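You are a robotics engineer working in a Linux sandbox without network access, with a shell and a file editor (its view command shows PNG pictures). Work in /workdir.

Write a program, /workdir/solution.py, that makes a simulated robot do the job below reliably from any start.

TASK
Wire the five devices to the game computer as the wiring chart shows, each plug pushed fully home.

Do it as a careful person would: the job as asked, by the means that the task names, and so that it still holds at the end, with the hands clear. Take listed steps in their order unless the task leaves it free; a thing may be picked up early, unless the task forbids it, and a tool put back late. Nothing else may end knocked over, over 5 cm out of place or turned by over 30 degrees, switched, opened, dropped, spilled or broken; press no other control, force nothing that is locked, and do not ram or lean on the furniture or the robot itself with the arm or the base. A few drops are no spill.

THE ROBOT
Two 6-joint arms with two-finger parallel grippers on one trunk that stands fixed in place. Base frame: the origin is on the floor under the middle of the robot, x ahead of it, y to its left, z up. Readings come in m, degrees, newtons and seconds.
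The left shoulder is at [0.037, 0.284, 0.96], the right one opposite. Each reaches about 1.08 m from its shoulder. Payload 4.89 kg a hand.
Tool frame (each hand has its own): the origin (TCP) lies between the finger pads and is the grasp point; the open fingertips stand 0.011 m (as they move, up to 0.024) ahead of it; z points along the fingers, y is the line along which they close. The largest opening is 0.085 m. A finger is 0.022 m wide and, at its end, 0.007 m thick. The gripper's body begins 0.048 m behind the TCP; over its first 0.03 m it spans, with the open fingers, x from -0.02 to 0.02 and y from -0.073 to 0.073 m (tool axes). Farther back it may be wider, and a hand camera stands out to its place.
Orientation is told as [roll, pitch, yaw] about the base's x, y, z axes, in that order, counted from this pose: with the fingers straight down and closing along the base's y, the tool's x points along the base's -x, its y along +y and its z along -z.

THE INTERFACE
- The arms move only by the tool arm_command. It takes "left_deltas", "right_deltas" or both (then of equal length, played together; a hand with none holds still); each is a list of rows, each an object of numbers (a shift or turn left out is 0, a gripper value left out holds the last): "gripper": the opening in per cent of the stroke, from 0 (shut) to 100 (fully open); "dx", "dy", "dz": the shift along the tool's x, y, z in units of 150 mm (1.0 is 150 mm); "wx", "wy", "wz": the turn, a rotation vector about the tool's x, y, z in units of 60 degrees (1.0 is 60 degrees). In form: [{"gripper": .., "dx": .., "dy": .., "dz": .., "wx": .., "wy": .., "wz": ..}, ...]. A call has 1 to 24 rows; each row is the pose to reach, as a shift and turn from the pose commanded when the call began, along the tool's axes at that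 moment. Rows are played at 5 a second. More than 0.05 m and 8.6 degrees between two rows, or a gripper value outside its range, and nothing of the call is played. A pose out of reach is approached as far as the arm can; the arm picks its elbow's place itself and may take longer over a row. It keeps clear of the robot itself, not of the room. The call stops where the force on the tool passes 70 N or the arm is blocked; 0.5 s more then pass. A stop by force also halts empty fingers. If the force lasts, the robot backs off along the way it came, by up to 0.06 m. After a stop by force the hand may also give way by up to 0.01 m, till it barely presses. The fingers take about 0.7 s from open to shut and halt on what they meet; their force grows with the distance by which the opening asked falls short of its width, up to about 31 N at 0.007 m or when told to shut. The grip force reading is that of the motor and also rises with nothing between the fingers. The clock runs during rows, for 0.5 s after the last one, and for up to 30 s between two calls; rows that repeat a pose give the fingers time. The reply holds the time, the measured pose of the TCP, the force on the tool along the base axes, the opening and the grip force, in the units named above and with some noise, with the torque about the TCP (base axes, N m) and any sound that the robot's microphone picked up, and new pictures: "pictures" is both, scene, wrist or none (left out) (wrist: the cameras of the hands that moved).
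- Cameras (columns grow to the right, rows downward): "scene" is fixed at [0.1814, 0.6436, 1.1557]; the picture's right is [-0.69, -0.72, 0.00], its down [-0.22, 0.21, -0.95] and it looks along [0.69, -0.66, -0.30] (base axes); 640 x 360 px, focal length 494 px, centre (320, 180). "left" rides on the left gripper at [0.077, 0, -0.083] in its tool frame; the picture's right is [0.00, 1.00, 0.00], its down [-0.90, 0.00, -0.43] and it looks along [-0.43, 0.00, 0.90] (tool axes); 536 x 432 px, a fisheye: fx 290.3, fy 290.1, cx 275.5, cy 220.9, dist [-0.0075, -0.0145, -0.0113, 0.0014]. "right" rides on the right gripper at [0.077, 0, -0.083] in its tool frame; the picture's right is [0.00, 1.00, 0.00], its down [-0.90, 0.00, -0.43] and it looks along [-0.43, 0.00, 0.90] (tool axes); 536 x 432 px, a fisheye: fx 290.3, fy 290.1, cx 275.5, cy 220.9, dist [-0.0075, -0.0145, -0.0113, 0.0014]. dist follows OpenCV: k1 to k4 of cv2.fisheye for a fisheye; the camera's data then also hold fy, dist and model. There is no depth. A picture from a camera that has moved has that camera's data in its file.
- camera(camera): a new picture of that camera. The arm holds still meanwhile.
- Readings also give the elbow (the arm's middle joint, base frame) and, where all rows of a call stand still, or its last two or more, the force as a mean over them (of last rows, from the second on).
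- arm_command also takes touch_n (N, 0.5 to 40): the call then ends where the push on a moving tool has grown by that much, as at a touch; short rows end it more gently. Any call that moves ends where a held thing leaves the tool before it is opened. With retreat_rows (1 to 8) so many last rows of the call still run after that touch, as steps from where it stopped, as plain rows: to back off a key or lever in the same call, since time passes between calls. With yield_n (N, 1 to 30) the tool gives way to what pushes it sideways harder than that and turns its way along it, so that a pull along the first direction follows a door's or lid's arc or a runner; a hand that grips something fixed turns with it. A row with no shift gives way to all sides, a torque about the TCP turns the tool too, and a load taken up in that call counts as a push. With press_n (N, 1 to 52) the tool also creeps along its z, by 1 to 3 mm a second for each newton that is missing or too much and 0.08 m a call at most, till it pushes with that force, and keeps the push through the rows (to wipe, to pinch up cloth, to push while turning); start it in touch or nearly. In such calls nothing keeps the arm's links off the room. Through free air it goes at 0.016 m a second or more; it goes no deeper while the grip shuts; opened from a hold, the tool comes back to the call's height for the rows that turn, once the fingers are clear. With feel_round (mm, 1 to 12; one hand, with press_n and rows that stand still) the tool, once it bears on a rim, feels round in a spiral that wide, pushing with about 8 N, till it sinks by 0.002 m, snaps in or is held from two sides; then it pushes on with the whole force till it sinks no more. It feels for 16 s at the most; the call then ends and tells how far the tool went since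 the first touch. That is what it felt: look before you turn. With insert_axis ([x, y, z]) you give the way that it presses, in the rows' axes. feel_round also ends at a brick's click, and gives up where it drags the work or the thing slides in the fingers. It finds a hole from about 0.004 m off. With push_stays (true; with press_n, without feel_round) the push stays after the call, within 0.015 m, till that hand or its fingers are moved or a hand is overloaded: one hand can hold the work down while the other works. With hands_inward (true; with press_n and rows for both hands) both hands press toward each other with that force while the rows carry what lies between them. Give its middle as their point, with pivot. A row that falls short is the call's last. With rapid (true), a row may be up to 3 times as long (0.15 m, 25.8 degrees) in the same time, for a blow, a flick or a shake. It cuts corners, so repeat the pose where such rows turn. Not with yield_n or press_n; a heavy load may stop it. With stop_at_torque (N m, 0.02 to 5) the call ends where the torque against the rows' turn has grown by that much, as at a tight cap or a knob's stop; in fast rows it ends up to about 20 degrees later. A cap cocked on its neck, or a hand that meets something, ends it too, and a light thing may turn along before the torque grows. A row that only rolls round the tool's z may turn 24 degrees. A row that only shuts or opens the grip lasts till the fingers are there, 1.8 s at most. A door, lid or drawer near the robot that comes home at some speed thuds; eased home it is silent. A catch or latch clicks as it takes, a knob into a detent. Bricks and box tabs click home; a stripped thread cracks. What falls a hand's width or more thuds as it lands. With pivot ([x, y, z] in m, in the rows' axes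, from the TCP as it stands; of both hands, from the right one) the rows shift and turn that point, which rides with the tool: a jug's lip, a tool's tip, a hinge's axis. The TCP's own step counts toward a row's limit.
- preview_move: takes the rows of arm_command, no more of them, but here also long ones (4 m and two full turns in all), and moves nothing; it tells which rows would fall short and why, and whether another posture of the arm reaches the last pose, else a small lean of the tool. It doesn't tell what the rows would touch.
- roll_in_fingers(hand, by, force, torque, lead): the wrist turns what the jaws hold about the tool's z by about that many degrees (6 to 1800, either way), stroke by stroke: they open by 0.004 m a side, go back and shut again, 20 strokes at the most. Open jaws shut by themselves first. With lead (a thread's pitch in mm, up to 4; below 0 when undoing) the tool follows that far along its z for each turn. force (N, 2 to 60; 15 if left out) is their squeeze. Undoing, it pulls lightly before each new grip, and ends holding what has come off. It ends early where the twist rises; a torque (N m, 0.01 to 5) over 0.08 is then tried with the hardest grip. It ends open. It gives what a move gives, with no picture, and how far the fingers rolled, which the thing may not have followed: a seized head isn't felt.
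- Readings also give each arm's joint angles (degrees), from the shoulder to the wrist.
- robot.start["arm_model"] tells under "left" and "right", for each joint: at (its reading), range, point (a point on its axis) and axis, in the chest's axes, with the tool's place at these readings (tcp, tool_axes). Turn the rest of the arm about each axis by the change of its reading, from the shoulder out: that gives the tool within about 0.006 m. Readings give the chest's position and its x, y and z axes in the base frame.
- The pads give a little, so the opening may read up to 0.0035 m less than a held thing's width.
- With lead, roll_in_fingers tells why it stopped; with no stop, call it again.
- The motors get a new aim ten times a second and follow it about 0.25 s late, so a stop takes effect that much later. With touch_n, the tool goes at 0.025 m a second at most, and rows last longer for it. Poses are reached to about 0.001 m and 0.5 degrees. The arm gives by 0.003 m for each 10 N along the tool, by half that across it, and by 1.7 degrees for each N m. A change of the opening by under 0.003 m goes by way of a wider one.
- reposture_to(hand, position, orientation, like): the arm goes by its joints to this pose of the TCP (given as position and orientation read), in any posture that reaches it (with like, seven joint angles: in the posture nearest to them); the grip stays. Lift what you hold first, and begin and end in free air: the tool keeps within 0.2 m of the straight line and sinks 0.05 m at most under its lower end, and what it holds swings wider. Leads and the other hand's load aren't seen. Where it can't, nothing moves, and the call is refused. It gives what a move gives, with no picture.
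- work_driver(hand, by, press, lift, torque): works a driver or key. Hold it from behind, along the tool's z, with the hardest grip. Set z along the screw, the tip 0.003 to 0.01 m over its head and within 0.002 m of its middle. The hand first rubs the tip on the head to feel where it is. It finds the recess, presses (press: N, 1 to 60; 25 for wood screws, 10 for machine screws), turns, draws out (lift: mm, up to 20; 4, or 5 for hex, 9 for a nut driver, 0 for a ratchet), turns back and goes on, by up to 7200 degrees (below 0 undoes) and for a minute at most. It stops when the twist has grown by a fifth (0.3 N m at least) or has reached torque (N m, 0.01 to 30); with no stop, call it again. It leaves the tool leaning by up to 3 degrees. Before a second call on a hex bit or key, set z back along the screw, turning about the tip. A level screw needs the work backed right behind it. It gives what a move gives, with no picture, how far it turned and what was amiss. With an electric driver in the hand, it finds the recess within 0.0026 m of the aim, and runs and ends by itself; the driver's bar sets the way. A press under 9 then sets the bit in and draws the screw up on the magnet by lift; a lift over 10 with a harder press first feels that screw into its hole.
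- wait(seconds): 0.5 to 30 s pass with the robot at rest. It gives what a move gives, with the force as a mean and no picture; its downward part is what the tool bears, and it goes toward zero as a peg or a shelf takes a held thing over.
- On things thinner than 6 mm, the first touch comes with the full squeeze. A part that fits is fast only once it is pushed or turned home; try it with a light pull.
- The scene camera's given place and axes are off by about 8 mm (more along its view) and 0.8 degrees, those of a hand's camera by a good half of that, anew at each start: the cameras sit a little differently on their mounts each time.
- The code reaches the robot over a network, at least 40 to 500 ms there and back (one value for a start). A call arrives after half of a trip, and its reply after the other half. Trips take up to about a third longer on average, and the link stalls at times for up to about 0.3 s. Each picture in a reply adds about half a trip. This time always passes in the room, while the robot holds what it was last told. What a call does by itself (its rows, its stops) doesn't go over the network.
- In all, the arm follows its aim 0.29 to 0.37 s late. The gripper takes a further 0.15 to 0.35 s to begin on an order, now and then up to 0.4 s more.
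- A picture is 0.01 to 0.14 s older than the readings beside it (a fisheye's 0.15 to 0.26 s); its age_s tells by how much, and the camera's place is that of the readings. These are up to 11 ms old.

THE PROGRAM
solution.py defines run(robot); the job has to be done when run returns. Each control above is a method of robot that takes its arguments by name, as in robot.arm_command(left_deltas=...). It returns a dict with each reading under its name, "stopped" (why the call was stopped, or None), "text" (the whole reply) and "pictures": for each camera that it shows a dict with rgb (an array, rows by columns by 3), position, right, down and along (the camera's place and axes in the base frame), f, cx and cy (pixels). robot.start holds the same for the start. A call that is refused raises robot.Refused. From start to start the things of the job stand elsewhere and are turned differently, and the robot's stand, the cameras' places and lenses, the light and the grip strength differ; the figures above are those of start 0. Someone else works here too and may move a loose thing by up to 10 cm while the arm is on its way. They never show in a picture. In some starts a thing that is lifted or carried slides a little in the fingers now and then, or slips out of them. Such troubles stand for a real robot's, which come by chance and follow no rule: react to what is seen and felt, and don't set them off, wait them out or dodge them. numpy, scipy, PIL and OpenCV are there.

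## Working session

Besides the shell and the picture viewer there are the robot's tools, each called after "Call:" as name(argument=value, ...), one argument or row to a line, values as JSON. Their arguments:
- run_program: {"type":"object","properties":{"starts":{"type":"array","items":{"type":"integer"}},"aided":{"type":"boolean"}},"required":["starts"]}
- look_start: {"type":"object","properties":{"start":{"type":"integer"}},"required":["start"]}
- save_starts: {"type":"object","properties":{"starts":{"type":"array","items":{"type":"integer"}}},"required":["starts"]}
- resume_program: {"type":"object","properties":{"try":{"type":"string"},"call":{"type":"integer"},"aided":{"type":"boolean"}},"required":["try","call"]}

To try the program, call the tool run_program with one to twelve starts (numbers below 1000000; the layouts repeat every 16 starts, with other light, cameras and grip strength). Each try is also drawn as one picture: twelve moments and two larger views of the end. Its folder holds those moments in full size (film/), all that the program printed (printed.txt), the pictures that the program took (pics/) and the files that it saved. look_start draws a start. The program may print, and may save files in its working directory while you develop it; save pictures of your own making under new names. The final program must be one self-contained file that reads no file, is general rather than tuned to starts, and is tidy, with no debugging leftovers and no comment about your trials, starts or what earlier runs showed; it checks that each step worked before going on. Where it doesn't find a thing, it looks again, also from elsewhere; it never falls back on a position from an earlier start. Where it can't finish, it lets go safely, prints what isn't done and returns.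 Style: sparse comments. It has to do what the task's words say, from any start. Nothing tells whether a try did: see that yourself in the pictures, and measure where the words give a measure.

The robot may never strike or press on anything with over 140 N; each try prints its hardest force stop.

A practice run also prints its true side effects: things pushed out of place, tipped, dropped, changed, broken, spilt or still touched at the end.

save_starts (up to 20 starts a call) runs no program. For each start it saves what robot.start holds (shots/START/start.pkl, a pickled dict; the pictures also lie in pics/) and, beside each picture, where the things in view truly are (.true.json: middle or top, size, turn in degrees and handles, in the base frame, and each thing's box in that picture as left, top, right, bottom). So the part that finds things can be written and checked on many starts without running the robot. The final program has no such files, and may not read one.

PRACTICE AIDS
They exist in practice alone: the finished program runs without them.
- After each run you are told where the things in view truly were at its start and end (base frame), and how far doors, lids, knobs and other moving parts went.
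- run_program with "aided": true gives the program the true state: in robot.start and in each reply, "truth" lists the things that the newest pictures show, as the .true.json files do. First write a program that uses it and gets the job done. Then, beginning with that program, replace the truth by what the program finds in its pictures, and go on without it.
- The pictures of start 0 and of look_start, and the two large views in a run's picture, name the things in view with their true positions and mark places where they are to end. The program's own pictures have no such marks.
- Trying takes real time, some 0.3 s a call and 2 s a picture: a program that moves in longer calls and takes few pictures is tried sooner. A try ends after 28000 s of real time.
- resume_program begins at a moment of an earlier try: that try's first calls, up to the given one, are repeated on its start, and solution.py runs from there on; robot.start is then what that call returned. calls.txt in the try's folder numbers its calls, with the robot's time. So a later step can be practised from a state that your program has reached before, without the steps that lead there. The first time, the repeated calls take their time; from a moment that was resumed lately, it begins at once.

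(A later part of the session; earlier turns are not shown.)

```bash
cd /workdir && ls && ls src runs && cat src/a_base.py src/b_sockets.py
```

```text
common.py
mk.py
mont.py
pics
runs
shots
solution.py
src
start0
t1.pkl
t1.py
t2.py
t3.py
t4.py
t5.py
t6.py
t7.py
t8.py
v
runs:
002_start1
003_start0
004_start0
004_start1
004_start13
004_start4
004_start6
004_start9
005_start1
006_start0

src:
a_base.py
b_sockets.py
c_plugs.py
d_rig.py
dbg.py
e_plan.py
x1.py
"""Wires five devices to the game computer, colour to colour as the chart shows."""
import itertools
from dataclasses import dataclass, replace

import cv2
import numpy as np
from scipy.optimize import least_squares
from scipy.spatial.transform import Rotation

MM = 0.001
UP = np.array([0.0, 0.0, 1.0])
FINGERS_DOWN = np.diag([-1.0, 1.0, -1.0])
HANDS = ("left", "right")
WOOD = np.array([200.0, 165.0, 115.0])


@dataclass(frozen=True)
class Kind:
    """A lead's colour (with the table top at WOOD) and its sizes in mm."""
    rgb: tuple
    round: bool
    width: float
    height: float
    body: float
    bevel: float
    tip: float
    hole: tuple


KINDS = {
    "green": Kind((62, 128, 59), True, 11.9, 11.9, 28.1, 1.2, 14.0, (5.7, 5.7)),
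    "red": Kind((165, 35, 26), False, 16.7, 10.9, 27.8, 1.4, 9.0, (14.5, 7.0)),
    "yellow": Kind((198, 157, 35), True, 12.9, 12.9, 28.2, 1.2, 10.0, (7.7, 7.7)),
    "purple": Kind((97, 57, 138), False, 20.8, 11.9, 27.8, 1.5, 9.0, (16.5, 6.8)),
    "blue": Kind((35, 70, 140), False, 15.8, 13.9, 27.8, 1.5, 13.0, (14.5, 10.7)),
}
COLOURS = tuple(KINDS)
BARE, OTHER = len(COLOURS), len(COLOURS) + 1
GREY = np.array([190.0, 178.0, 165.0])
SHADES = [(kind.rgb, index) for index, kind in enumerate(KINDS.values())] + [
    ((100, 145, 85), COLOURS.index("green")), ((215, 180, 72), COLOURS.index("yellow")),
    ((125, 85, 135), COLOURS.index("purple")), ((75, 95, 135), COLOURS.index("blue")),
    (WOOD, BARE), ((130, 95, 55), BARE), ((170, 120, 80), BARE), ((205, 180, 140), BARE),
    (GREY, OTHER), ((180, 178, 185), OTHER)]


def unit(v):
    return v / np.maximum(np.linalg.norm(v, axis=-1, keepdims=True), 1e-12)


def turn(rotvec):
    return Rotation.from_rotvec(rotvec).as_matrix()


def rotvec(matrix):
    return Rotation.from_matrix(matrix).as_rotvec()


def heading(yaw):
    return np.array([np.cos(yaw), np.sin(yaw), 0.0])


def wrap(angle):
    return (angle + np.pi) % (2 * np.pi) - np.pi


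def leaning(yaw, lean):
    """Tool axes with the fingers leant from straight down toward the heading yaw."""
    return turn(UP * yaw) @ turn([0.0, -lean, 0.0]) @ FINGERS_DOWN


def classify(rgb):
    """Each pixel's index in COLOURS, or BARE for the table top, or OTHER."""
    nearest = np.argmax((rgb + 2.0) @ unit(np.array([s for s, _ in SHADES], np.float32)).T, axis=-1)
    labels = np.array([label for _, label in SHADES], np.uint8)[nearest]
    labels[np.ptp(rgb, axis=-1) < 18] = OTHER
    return labels


class View:
    """A hand camera's picture, with that camera's shared mount correction."""

    def __init__(self, hand, picture, mount):
        self.hand, self.mount = hand, mount
        self.told_origin = np.array(picture["position"], float)
        u, _, vt = np.linalg.svd(np.array([picture[k] for k in ("right", "down", "along")]).T)
        self.told_axes = u @ vt
        self.focal = np.array([picture["f"], picture.get("fy", picture["f"])])
        self.centre = np.array([picture["cx"], picture["cy"]])
        self.lens = np.array(picture["dist"], float)
        raw = np.asarray(picture["rgb"], np.float32)
        self.rgb = (raw * (WOOD / self.wood_colour(raw))).astype(np.float32)
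        self.size = np.array(raw.shape[1::-1])
        self.labels = classify(cv2.GaussianBlur(self.rgb, (0, 0), 0.6))

    @staticmethod
    def wood_colour(raw):
        pixels = raw[:260:3, 40:-40:3].reshape(-1, 3) + 1.0
        warm, pale = pixels[:, 0] / pixels[:, 1], pixels[:, 2] / pixels[:, 1]
        wood = pixels[(warm > 1.0) & (warm < 1.45) & (pale > 0.5) & (pale < 0.88) & (pixels[:, 1] > 50)]
        return np.median(wood, axis=0) if len(wood) > 200 else WOOD

    def frame(self, mount=None):
        mount = self.mount if mount is None else mount
        return self.told_origin + self.told_axes @ mount[:3], self.told_axes @ turn(mount[3:])

    def bend(self, angle):
        return angle * np.polyval(np.r_[self.lens[::-1], 1.0], angle ** 2)

    def project(self, points, mount=None):
        origin, axes = self.frame(mount)
        q = (points - origin) @ axes
        angle = np.minimum(np.arctan2(np.linalg.norm(q[..., :2], axis=-1), q[..., 2]), 1.4)
        return unit(q[..., :2]) * self.bend(angle)[..., None] * self.focal + self.centre

    def rays(self, pixels):
        q = (pixels - self.centre) / self.focal
        angles = np.linspace(0.0, 1.4, 400)
        angle = np.interp(np.linalg.norm(q, axis=-1), self.bend(angles), angles)[..., None]
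        return np.concatenate([unit(q) * np.sin(angle), np.cos(angle)], axis=-1) @ self.frame()[1].T

    def onto_plane(self, pixels, point, normal):
        origin, rays = self.frame()[0], self.rays(np.asarray(pixels, float))
        return origin + rays * (((point - origin) @ normal) / (rays @ normal))[..., None]

    def shows(self, pixels, margin=4):
        inside = np.all((pixels >= margin) & (pixels < self.size - margin), axis=-1)
        return inside & (np.linalg.norm(pixels - self.centre, axis=-1) < self.focal[0] - margin)

    def sample(self, pixels, image=None, mode=cv2.INTER_LINEAR):
        pixels = np.asarray(pixels, np.float32)
        return cv2.remap(self.rgb if image is None else image, pixels[..., 0], pixels[..., 1], mode,
                         borderMode=cv2.BORDER_REPLICATE)

    def labels_at(self, points):
        """The label seen at each point; -1 outside the picture."""
        pixels = self.project(points)
        at = np.clip(np.round(pixels).astype(int), 0, self.size - 1)
        return np.where(self.shows(pixels), self.labels[at[..., 1], at[..., 0]].astype(int), -1)

    def mask(self, colour):
        return (self.labels == COLOURS.index(colour)).astype(np.uint8)


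PLATE = np.array([33.0, 28.0]) * MM
PATCH_STEP = 0.25 * MM


def face_patch(view, centre, yaw, half):
    """The picture laid onto the upright face through centre; rows run up, columns to the left."""
    n = np.round(np.asarray(half) / PATCH_STEP).astype(int)
    ups, lefts = np.mgrid[-n[1]:n[1] + 1, -n[0]:n[0] + 1] * PATCH_STEP
    pixels = view.project(centre + lefts[..., None] * heading(yaw + np.pi / 2) + ups[..., None] * UP)
    return view.sample(pixels, mode=cv2.INTER_CUBIC), view.shows(pixels).all()


def tint(rgb, colour):
    """How much of a colour the pixels hold: greys give 0."""
    grey = unit(GREY)
    own = np.array(KINDS[colour].rgb, float)
    way = own - grey * (own @ grey)
    return (rgb @ (way / (way @ own))).astype(np.float32)


def find_hole(view, colour, centre, yaw, reach):
    """The pixel of the socket's hole within reach of centre, or None."""
    kind = KINDS[colour]
    half = np.array(kind.hole) * MM / 2
    n = np.round((half + 5 * MM) / PATCH_STEP).astype(int)
    ups, lefts = np.mgrid[-n[1]:n[1] + 1, -n[0]:n[0] + 1] * PATCH_STEP
    outside = np.hypot(ups, lefts) - half[0] if kind.round else np.maximum(abs(lefts) - half[0], abs(ups) - half[1])
    pixel_size = np.linalg.norm(centre - view.frame()[0]) / view.focal[0]
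    template = np.clip(outside / PATCH_STEP + 0.5, 0, 1).astype(np.float32)
    template = cv2.GaussianBlur(template, (0, 0), pixel_size / PATCH_STEP)
    patch, whole = face_patch(view, centre, yaw, n * PATCH_STEP + reach)
    if not whole:
        return None
    patch = tint(patch, colour)
    match = cv2.matchTemplate(patch, template, cv2.TM_CCOEFF_NORMED)
    i, j = np.unravel_index(np.argmax(match), match.shape)
    if match[i, j] < 0.88 or not (0 < i < match.shape[0] - 1 and 0 < j < match.shape[1] - 1):
        return None
    if np.median(patch[i:i + template.shape[0], j:j + template.shape[1]][template > 0.8]) < 0.3:
        return None
    up = (i + peak_offset(*match[i - 1:i + 2, j]) - match.shape[0] // 2) * PATCH_STEP
    left = (j + peak_offset(*match[i, j - 1:j + 2]) - match.shape[1] // 2) * PATCH_STEP
    return view.project(centre + left * heading(yaw + np.pi / 2) + up * UP)


def peak_offset(before, peak, after):
    return 0.5 * (before - after) / min(before - 2 * peak + after, -1e-9)


def plate_candidates(view):
    """(colour, place, pixel) of each socket plate in a picture, placed by its apparent size."""
    found = []
    origin = view.frame()[0]
    for colour in COLOURS:
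        count, parts, stats, middles = cv2.connectedComponentsWithStats(view.mask(colour), connectivity=4)
        for k in range(1, count):
            ray = view.rays(middles[k])
            if stats[k, cv2.CC_STAT_AREA] < 40 or ray[0] < 0.3:
                continue
            flat = view.onto_plane(np.argwhere(parts == k)[:, ::-1], origin + ray, heading(0.0))
            (_, _), sides, _ = cv2.minAreaRect(flat[:, 1:].astype(np.float32))
            scale = PLATE / np.maximum(sorted(sides, reverse=True), 1e-6)
            if scale.max() < 0.5 and scale.max() < 1.4 * scale.min():
                pixel = find_hole(view, colour, origin + ray * scale.mean(), 0.0, 3 * MM)
                if pixel is not None:
                    found.append((colour, origin + view.rays(pixel) * scale.mean(), pixel))
    return found


class Sockets:
    """The ten sockets, adjusted together with the hand cameras' mounts from all sightings."""

    def __init__(self, mounts):
        self.mounts = mounts
        self.places = {}
        self.sightings = []
        self.yaw = 0.0

    def identify(self, views):
        """Tells the computer's tight group of five plates from the devices' plates."""
        groups = {colour: [] for colour in COLOURS}
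        plates = [(view, *plate) for view in views for plate in plate_candidates(view)]
        if not plates:
            return False
        level = np.median([place for _, _, place, _ in plates], axis=0)
        for view, colour, place, pixel in plates:
            if np.linalg.norm((place - level)[::2]) < 0.06:
                place = view.onto_plane(pixel, level, UP)
                group = next((g for g in groups[colour] if np.linalg.norm(g[0][0] - place) < 0.06), None)
                if group is None:
                    groups[colour].append(group := [])
                group.append((place, view, pixel))
        if any(len(g) < 2 for g in groups.values()):
            return False
        pairs = [sorted(groups[colour], key=len)[-2:] for colour in COLOURS]
        middles = [[np.median([s[0] for s in group], axis=0) for group in pair] for pair in pairs]
        choice = min(itertools.product((0, 1), repeat=len(COLOURS)),
                     key=lambda c: np.var([m[k] for m, k in zip(middles, c)], axis=0).sum())
        for colour, pair, middle, k in zip(COLOURS, pairs, middles, choice):
            for end, index in (("computer", k), ("device", 1 - k)):
                self.places[colour, end] = middle[index]
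                self.sightings += [(view, (colour, end), pixel) for _, view, pixel in pair[index]]
        self.adjust()
        return True

    def note(self, view, reach=4 * MM):
        """Adds the holes that a picture shows."""
        known = {name for seen, name, _ in self.sightings if seen is view}
        for name in self.places:
            offset = self.places[name] - view.frame()[0]
            if name not in known and np.linalg.norm(offset) < 0.4 and unit(offset) @ heading(self.yaw) > 0.45:
                pixel = find_hole(view, name[0], self.places[name], self.yaw, reach)
                if pixel is not None:
                    self.sightings.append((view, name, pixel))

    def adjust(self):
        names = list(self.places)
        by_view = {}
        for view, name, pixel in self.sightings:
            by_view.setdefault(view, []).append((names.index(name), *pixel))
        by_view = {view: np.array(rows) for view, rows in by_view.items()}
        scale = np.tile([4 * MM] * 3 + [np.radians(0.5)] * 3, 2)

        def misfit(x):
            mounts = dict(zip(HANDS, x[:12].reshape(2, 6)))
            places = x[12:].reshape(-1, 3)
            errors = [(view.project(places[rows[:, 0].astype(int)], mounts[view.hand]) - rows[:, 1:]).ravel() / 0.4
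                      for view, rows in by_view.items()]
            off_line = places[:, 0] - np.polyval(np.polyfit(places[:, 1], places[:, 0], 1), places[:, 1])
            in_row = np.r_[off_line, places[:, 2] - places[:, 2].mean()] / (0.5 * MM)
            return np.concatenate(errors + [x[:12] / scale, in_row])

        start = np.concatenate([self.mounts[h] for h in HANDS] + [self.places[n] for n in names])
        x = least_squares(misfit, start, loss="soft_l1", x_scale=MM, max_nfev=25).x
        for hand, mount in zip(HANDS, x[:12].reshape(2, 6)):
            self.mounts[hand][:] = mount
        places = x[12:].reshape(-1, 3)
        self.places = dict(zip(names, places))
        self.yaw = -np.arctan(np.polyfit(places[:, 1], places[:, 0], 1)[0])
```

```bash
cd /workdir && cat src/c_plugs.py src/d_rig.py
```

```text
BOOT = 10 * MM



def ring(x, radius, count=24):
    angle = np.arange(count) * 2 * np.pi / count
    return np.stack([np.full(count, x), radius * np.cos(angle), radius * np.sin(angle)], axis=1)


def block(x0, x1, width, height, is_round):
    if is_round:
        return np.vstack([ring(x0, width / 2), ring(x1, width / 2)])
    return np.array(list(itertools.product((x0, x1), (-width / 2, width / 2), (-height / 2, height / 2))))


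@dataclass
class Plug:
    """A plug's pose: the middle of its body, and axes with x toward the tip and y across its width.

    fringe is how many pixels of its colour the finger pads mirror on either side.
    """
    colour: str
    middle: np.ndarray
    axes: np.ndarray
    score: float = 0.0
    fringe: float = 0.0

    @property
    def kind(self):
        return KINDS[self.colour]

    @property
    def yaw(self):
        return np.arctan2(self.axes[1, 0], self.axes[0, 0])

    @property
    def tip(self):
        return self.middle + self.axes[:, 0] * (self.kind.body / 2 + self.kind.tip) * MM

    def place(self, points):
        return self.middle + points @ self.axes.T

    def moved(self, step):
        return replace(self, middle=self.middle + step[:3], axes=turn(step[3:6]) @ self.axes,
                       fringe=self.fringe + step[6])

    def seen_from(self, pose):
        return replace(self, middle=(self.middle - pose.place) @ pose.axes, axes=pose.axes.T @ self.axes)

    def carried_by(self, pose):
        return replace(self, middle=pose.to_base(self.middle), axes=pose.axes @ self.axes)

    def body_points(self, inset=0.0):
        k = self.kind
        half = k.body / 2 * MM - inset
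        return block(-half, half, k.width * MM - 2 * inset, k.height * MM - 2 * inset, k.round)

    def boot_points(self):
        rear = -self.kind.body / 2 * MM
        return np.vstack([ring(rear, 3.6 * MM, 8), ring(rear - BOOT, 2.7 * MM, 8)])

    def tip_points(self):
        k = self.kind
        width, height = (np.array(k.hole) - 2.2) * MM
        return block(k.body / 2 * MM, (k.body / 2 + k.tip) * MM, width, height, k.round)

    def hull(self, view, points):
        return cv2.convexHull(view.project(self.place(points)).astype(np.float32))


def silhouette(view, plug, spacing=1.5):
    """Points round the body's outline in plug axes, and their outward normals in the picture."""
    points = plug.body_points(plug.kind.bevel * MM)
    pixels = view.project(plug.place(points))
    order = cv2.convexHull(pixels.astype(np.float32), returnPoints=False).ravel()
    order = np.append(order, order[0])
    along = np.r_[0.0, np.cumsum(np.linalg.norm(np.diff(pixels[order], axis=0), axis=1))]
    at = np.arange(0.3, along[-1], spacing)
    side = np.searchsorted(along, at) - 1
    share = ((at - along[side]) / (along[side + 1] - along[side]))[:, None]
    rim = points[order[side]] * (1 - share) + points[order[side + 1]] * share
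    normals = unit(pixels[order[side + 1]] - pixels[order[side]])[:, ::-1] * [1, -1]
    outward = np.sum(normals * (view.project(plug.place(rim)) - pixels.mean(axis=0)), axis=1)
    return rim, normals * np.sign(outward)[:, None]


def outline_pixels(view, plug, rim, normals):
    points = plug.place(rim)
    swell = plug.kind.bevel * MM * view.focal[0] / np.linalg.norm(points - view.frame()[0], axis=1)
    return view.project(points) + normals * (swell + plug.fringe * (abs(normals[:, 0]) > 0.8))[:, None]


def colour_edges(view, colour, pixels, normals, reach):
    """How far along each normal the colour ends, and where such an edge was found."""
    step = 0.25
    offsets = np.arange(-reach - 3, reach + 3.01, step)
    profile = view.sample(pixels[:, None] + offsets[None, :, None] * normals[:, None], mode=cv2.INTER_CUBIC)
    own = classify(profile) == COLOURS.index(colour)
    gap, rows = int(2.5 / step), np.arange(len(pixels))
    at = np.arange(gap + 1, len(offsets) - gap - 1)
    ends = own[:, at] & ~own[:, at + 1] & own[:, at - gap // 2] & ~own[:, at + gap]
    rough = at[np.argmin(np.where(ends, abs(offsets[at]), np.inf), axis=1)]
    window = profile[rows[:, None], rough[:, None] + np.arange(-gap, gap + 1)]
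    # Splitting off the background's hue keeps shadows from shifting the edge.
    inner, outer = window[:, :2].mean(axis=1), window[:, -2:].mean(axis=1)
    outer = unit(outer + GREY * 0.1)
    way = unit(inner - outer * np.sum(inner * outer, axis=1, keepdims=True))
    fall = np.maximum(-np.diff(np.einsum("nsc,nc->ns", window, way), axis=1), 0.0) ** 2
    fine = (fall @ (np.arange(-gap, gap) + 0.5)) / np.maximum(fall.sum(axis=1), 1e-9)
    return offsets[rough] + fine * step, ends.any(axis=1) & view.shows(pixels)


def edge_marks(view, plug, reach):
    """Outline points of the plug's body with the edge pixels that the picture has for them."""
    rim, normals = silhouette(view, plug)
    pixels = outline_pixels(view, plug, rim, normals)
    shift, found = colour_edges(view, plug.colour, pixels, normals, reach)
    free = np.ones(len(rim), bool)
    parts = [plug.boot_points()]
    if (view.frame()[0] - plug.middle) @ plug.axes[:, 0] > plug.kind.body / 2 * MM:
        parts.append(plug.tip_points())
    for part in parts:
        hull = plug.hull(view, part)
        free &= np.array([cv2.pointPolygonTest(hull, tuple(p), True) < -1.5 for p in pixels.tolist()])
    keep = free & found
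    return rim[keep], normals[keep], (pixels + normals * shift[:, None])[keep], max(free.sum(), 1)


def fit_plug(views, plug, prior, reaches=(7, 5, 3, 2, 2)):
    """Fits the plug's outline to the pictures; prior(plug) gives what else is expected, in sigmas."""
    for reach in reaches:
        marks = [(view, *edge_marks(view, plug, reach)) for view in views]
        if sum(len(m[1]) for m in marks) < 8:
            return replace(plug, score=0.0)

        def gaps(trial):
            return np.concatenate([np.sum((outline_pixels(view, trial, rim, normals) - edge) * normals, axis=1)
                                   for view, rim, normals, edge, _ in marks])

        def misfit(step):
            trial = plug.moved(step)
            width = 0.25 * reach
            gap = gaps(trial)
            return np.concatenate([gap / np.sqrt(1 + (gap / width) ** 2), prior(trial)])

        plug = plug.moved(least_squares(misfit, np.zeros(7), x_scale=[MM] * 3 + [0.05] * 3 + [1], max_nfev=6).x)
    plug.score = np.sum(abs(gaps(plug)) < 1.0) / sum(m[-1] for m in marks)
    return plug


def rest_height(plug):
    """How high the body's middle is when it rests on a flat top with these axes."""
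    return -(plug.body_points() @ plug.axes[2]).min()


def lying_prior(table, start, slack=1.0):
    def prior(plug):
        spin = rotvec(plug.axes @ start.axes.T) @ start.axes[:, 0]
        loose = 1.0 if plug.kind.round else slack
        return np.array([(plug.middle[2] - rest_height(plug) - table) / (0.7 * MM * slack),
                         plug.axes[2, 0] / np.radians(1.5 * slack), spin / np.radians(2.0 * loose),
                         plug.fringe / 0.02])
    return prior


def near_prior(start, shift_mm, turn_degrees, fringe):
    """Keeps a plug near start; the sigmas are along and about start's own axes."""
    def prior(plug):
        return np.r_[(plug.middle - start.middle) @ start.axes / MM / shift_mm,
                     np.degrees(rotvec(plug.axes @ start.axes.T) @ start.axes) / turn_degrees,
                     (plug.fringe - start.fringe) / fringe]
    return prior


def lying_plug(colour, middle, yaw, roll, table):
    plug = Plug(colour, np.array(middle, float), turn(UP * yaw) @ turn([roll, 0.0, 0.0]))
    plug.middle[2] = table + rest_height(plug)
    return plug


def likeness(view, plug):
    """How well the plug's body and boot cover its colour in the picture, up to 1."""
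    body, boot = plug.hull(view, plug.body_points(0.3 * MM)), plug.hull(view, plug.boot_points())
    margin = max(2, round(2.5 * MM * view.focal[0] / np.linalg.norm(plug.middle - view.frame()[0])))
    both = np.vstack([body, boot]).reshape(-1, 2)
    if not view.shows(body.reshape(-1, 2), 1).all():
        return 0.0
    low = np.maximum(both.min(axis=0).astype(int) - margin - 1, 0)
    high = np.minimum(both.max(axis=0).astype(int) + margin + 2, view.size)
    own = view.labels[low[1]:high[1], low[0]:high[0]] == COLOURS.index(plug.colour)

    def drawn(hull):
        return cv2.fillConvexPoly(np.zeros(own.shape, np.uint8), np.round((hull - low) * 8).astype(np.int32), 1, shift=3)

    body, boot = drawn(body), drawn(boot)
    halo = cv2.dilate(body, cv2.getStructuringElement(cv2.MORPH_ELLIPSE, (2 * margin + 1,) * 2)) > (body | boot)
    tail = boot > body
    return ((own & (body > 0)).sum() + 2 * (own & tail).sum() - 1.5 * (own & halo).sum()) / (body.sum() + 2 * tail.sum())


def plug_blobs(view, colour, table):
    """Where this colour is thicker than a cord, taken as lying on the table."""
    mask = cv2.morphologyEx(view.mask(colour), cv2.MORPH_CLOSE, np.ones((3, 3), np.uint8))
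    depth = cv2.distanceTransform(mask, cv2.DIST_L2, 5)
    pixels = np.argwhere(depth > 2)[:, ::-1]
    pixels = pixels[view.rays(pixels)[:, 2] < -0.25]
    places = view.onto_plane(pixels, UP * (table + 6 * MM), UP)
    scale = np.linalg.norm(places - view.frame()[0], axis=1) / view.focal[0]
    thick = (depth[pixels[:, 1], pixels[:, 0]] - 0.5) * scale > 3.7 * MM
    core = np.zeros_like(mask)
    core[pixels[thick, 1], pixels[thick, 0]] = 1
    count, parts = cv2.connectedComponents(core)
    part = parts[pixels[:, 1], pixels[:, 0]]
    blobs = [places[part == k] for k in range(1, count)]
    return [b.mean(axis=0) for b in blobs if len(b) >= 4 and np.ptp(b, axis=0).max() < 0.06]


def read_plug(view, colour, middle, table):
    """The best reading of a plug lying near middle."""
    rolls = (0.0,) if KINDS[colour].round else (0.0, np.pi / 2)
    readings = []
    for roll in rolls:
        guesses = [lying_plug(colour, middle + heading(yaw) * 1.5 * MM, yaw, roll, table)
                   for yaw in np.radians(np.arange(0, 360, 15))]
        guesses.sort(key=lambda guess: -likeness(view, guess))
        other_way = next(g for g in guesses if g.axes[:, 0] @ guesses[0].axes[:, 0] < 0.5)
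        for guess in (guesses[0], other_way):
            plug = fit_plug([view], guess, lying_prior(table, guess), (6, 4, 2))
            plug.score = 0.7 * likeness(view, plug) + 0.3 * plug.score - (0.04 if roll else 0.0)
            readings.append(plug)
    return max(readings, key=lambda plug: plug.score)


CAMERA_PLACE = np.array([0.077, 0.0, -0.083])
CAMERA_LOOK = unit(np.array([-0.4325, 0.0, 0.9016]))
STROKE = 0.085


@dataclass
class Pose:
    place: np.ndarray
    axes: np.ndarray

    def shifted(self, by):
        return Pose(self.place + by, self.axes)

    def to_base(self, points):
        return self.place + points @ self.axes.T

    def angles(self):
        return Rotation.from_matrix(self.axes @ FINGERS_DOWN).as_euler("xyz")

    @staticmethod
    def from_angles(place, angles):
        return Pose(np.array(place, float), Rotation.from_euler("xyz", angles).as_matrix() @ FINGERS_DOWN)

    @staticmethod
    def looking_at(target, distance, axes):
        return Pose(target - axes @ (CAMERA_PLACE + distance * CAMERA_LOOK), axes)


def steps_between(start, goal, step):
    swing = np.linalg.norm(goal.angles() - start.angles())
    return max(np.linalg.norm(goal.place - start.place) / step, swing / np.radians(7.0))


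def between(start, goal, count):
    """Poses from start to goal; going by angles, the wrist never turns across its stop."""
    a, b = start.angles(), goal.angles()
    return [Pose.from_angles(start.place + (goal.place - start.place) * s, a + (b - a) * s)
            for s in np.arange(1, count + 1) / count]


def row(start, goal):
    shift = start.axes.T @ (goal.place - start.place) / 0.15
    swing = rotvec(start.axes.T @ goal.axes) / np.radians(60.0)
    return dict(zip(("dx", "dy", "dz", "wx", "wy", "wz"), map(float, np.r_[shift, swing])))


class Rig:
    """The two arms, moved by poses in the base frame."""

    def __init__(self, robot):
        self.robot = robot
        self.state = dict(robot.start)
        self.mounts = {hand: np.zeros(6) for hand in HANDS}
        self.aim = {hand: self.pose(hand) for hand in HANDS}

    def pose(self, hand):
        return Pose.from_angles(self.state[hand + "_position"], np.radians(self.state[hand + "_orientation"]))

    def width(self, hand):
        return self.state[hand + "_grip_width"]

    def play(self, paths, opening=None, look=False, **options):
        """One call through the given poses; returns the views, if asked for."""
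        grip = {} if opening is None else {"gripper": float(np.clip(100 * opening / STROKE, 0, 100))}
        rows = {hand + "_deltas": [{**row(self.aim[hand], pose), **grip} for pose in path]
                for hand, path in paths.items()}
        reply = self.robot.arm_command(**rows, **options, pictures="wrist" if look else "none")
        self.state.update(reply)
        for hand, path in paths.items():
            now = self.pose(hand)
            strayed = steps_between(now, path[-1], 0.04) > 0.2
            self.aim[hand] = now if options or reply["stopped"] or strayed else path[-1]
        return {hand: View(hand, reply["pictures"][hand], self.mounts[hand]) for hand in paths} if look else {}

    def follow(self, paths, opening=None, look=False):
        hold = 3 if look else 0
        count = max(len(path) for path in paths.values()) + hold
        paths = {hand: path + path[-1:] * (count - len(path)) for hand, path in paths.items()}
        cuts = np.linspace(0, count, -(-count // 24) + 1).astype(int)
        for first, last in zip(cuts, cuts[1:]):
            views = self.play({h: path[first:last] for h, path in paths.items()}, opening, look and last == count)
        return views

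    def route(self, hand, goals, step=0.04):
        path, start = [], self.aim[hand]
        for goal in goals:
            path += between(start, goal, int(steps_between(start, goal, step)) + 1)
            start = goal
        return path

    def go(self, hand, *goals, opening=None, look=False, step=0.04):
        return self.follow({hand: self.route(hand, goals, step)}, opening, look).get(hand)

    def look(self, hand):
        return View(hand, self.robot.camera(camera=hand)["pictures"][hand], self.mounts[hand])

    def grip(self, hand, opening):
        self.play({hand: [self.aim[hand]]}, opening)
```

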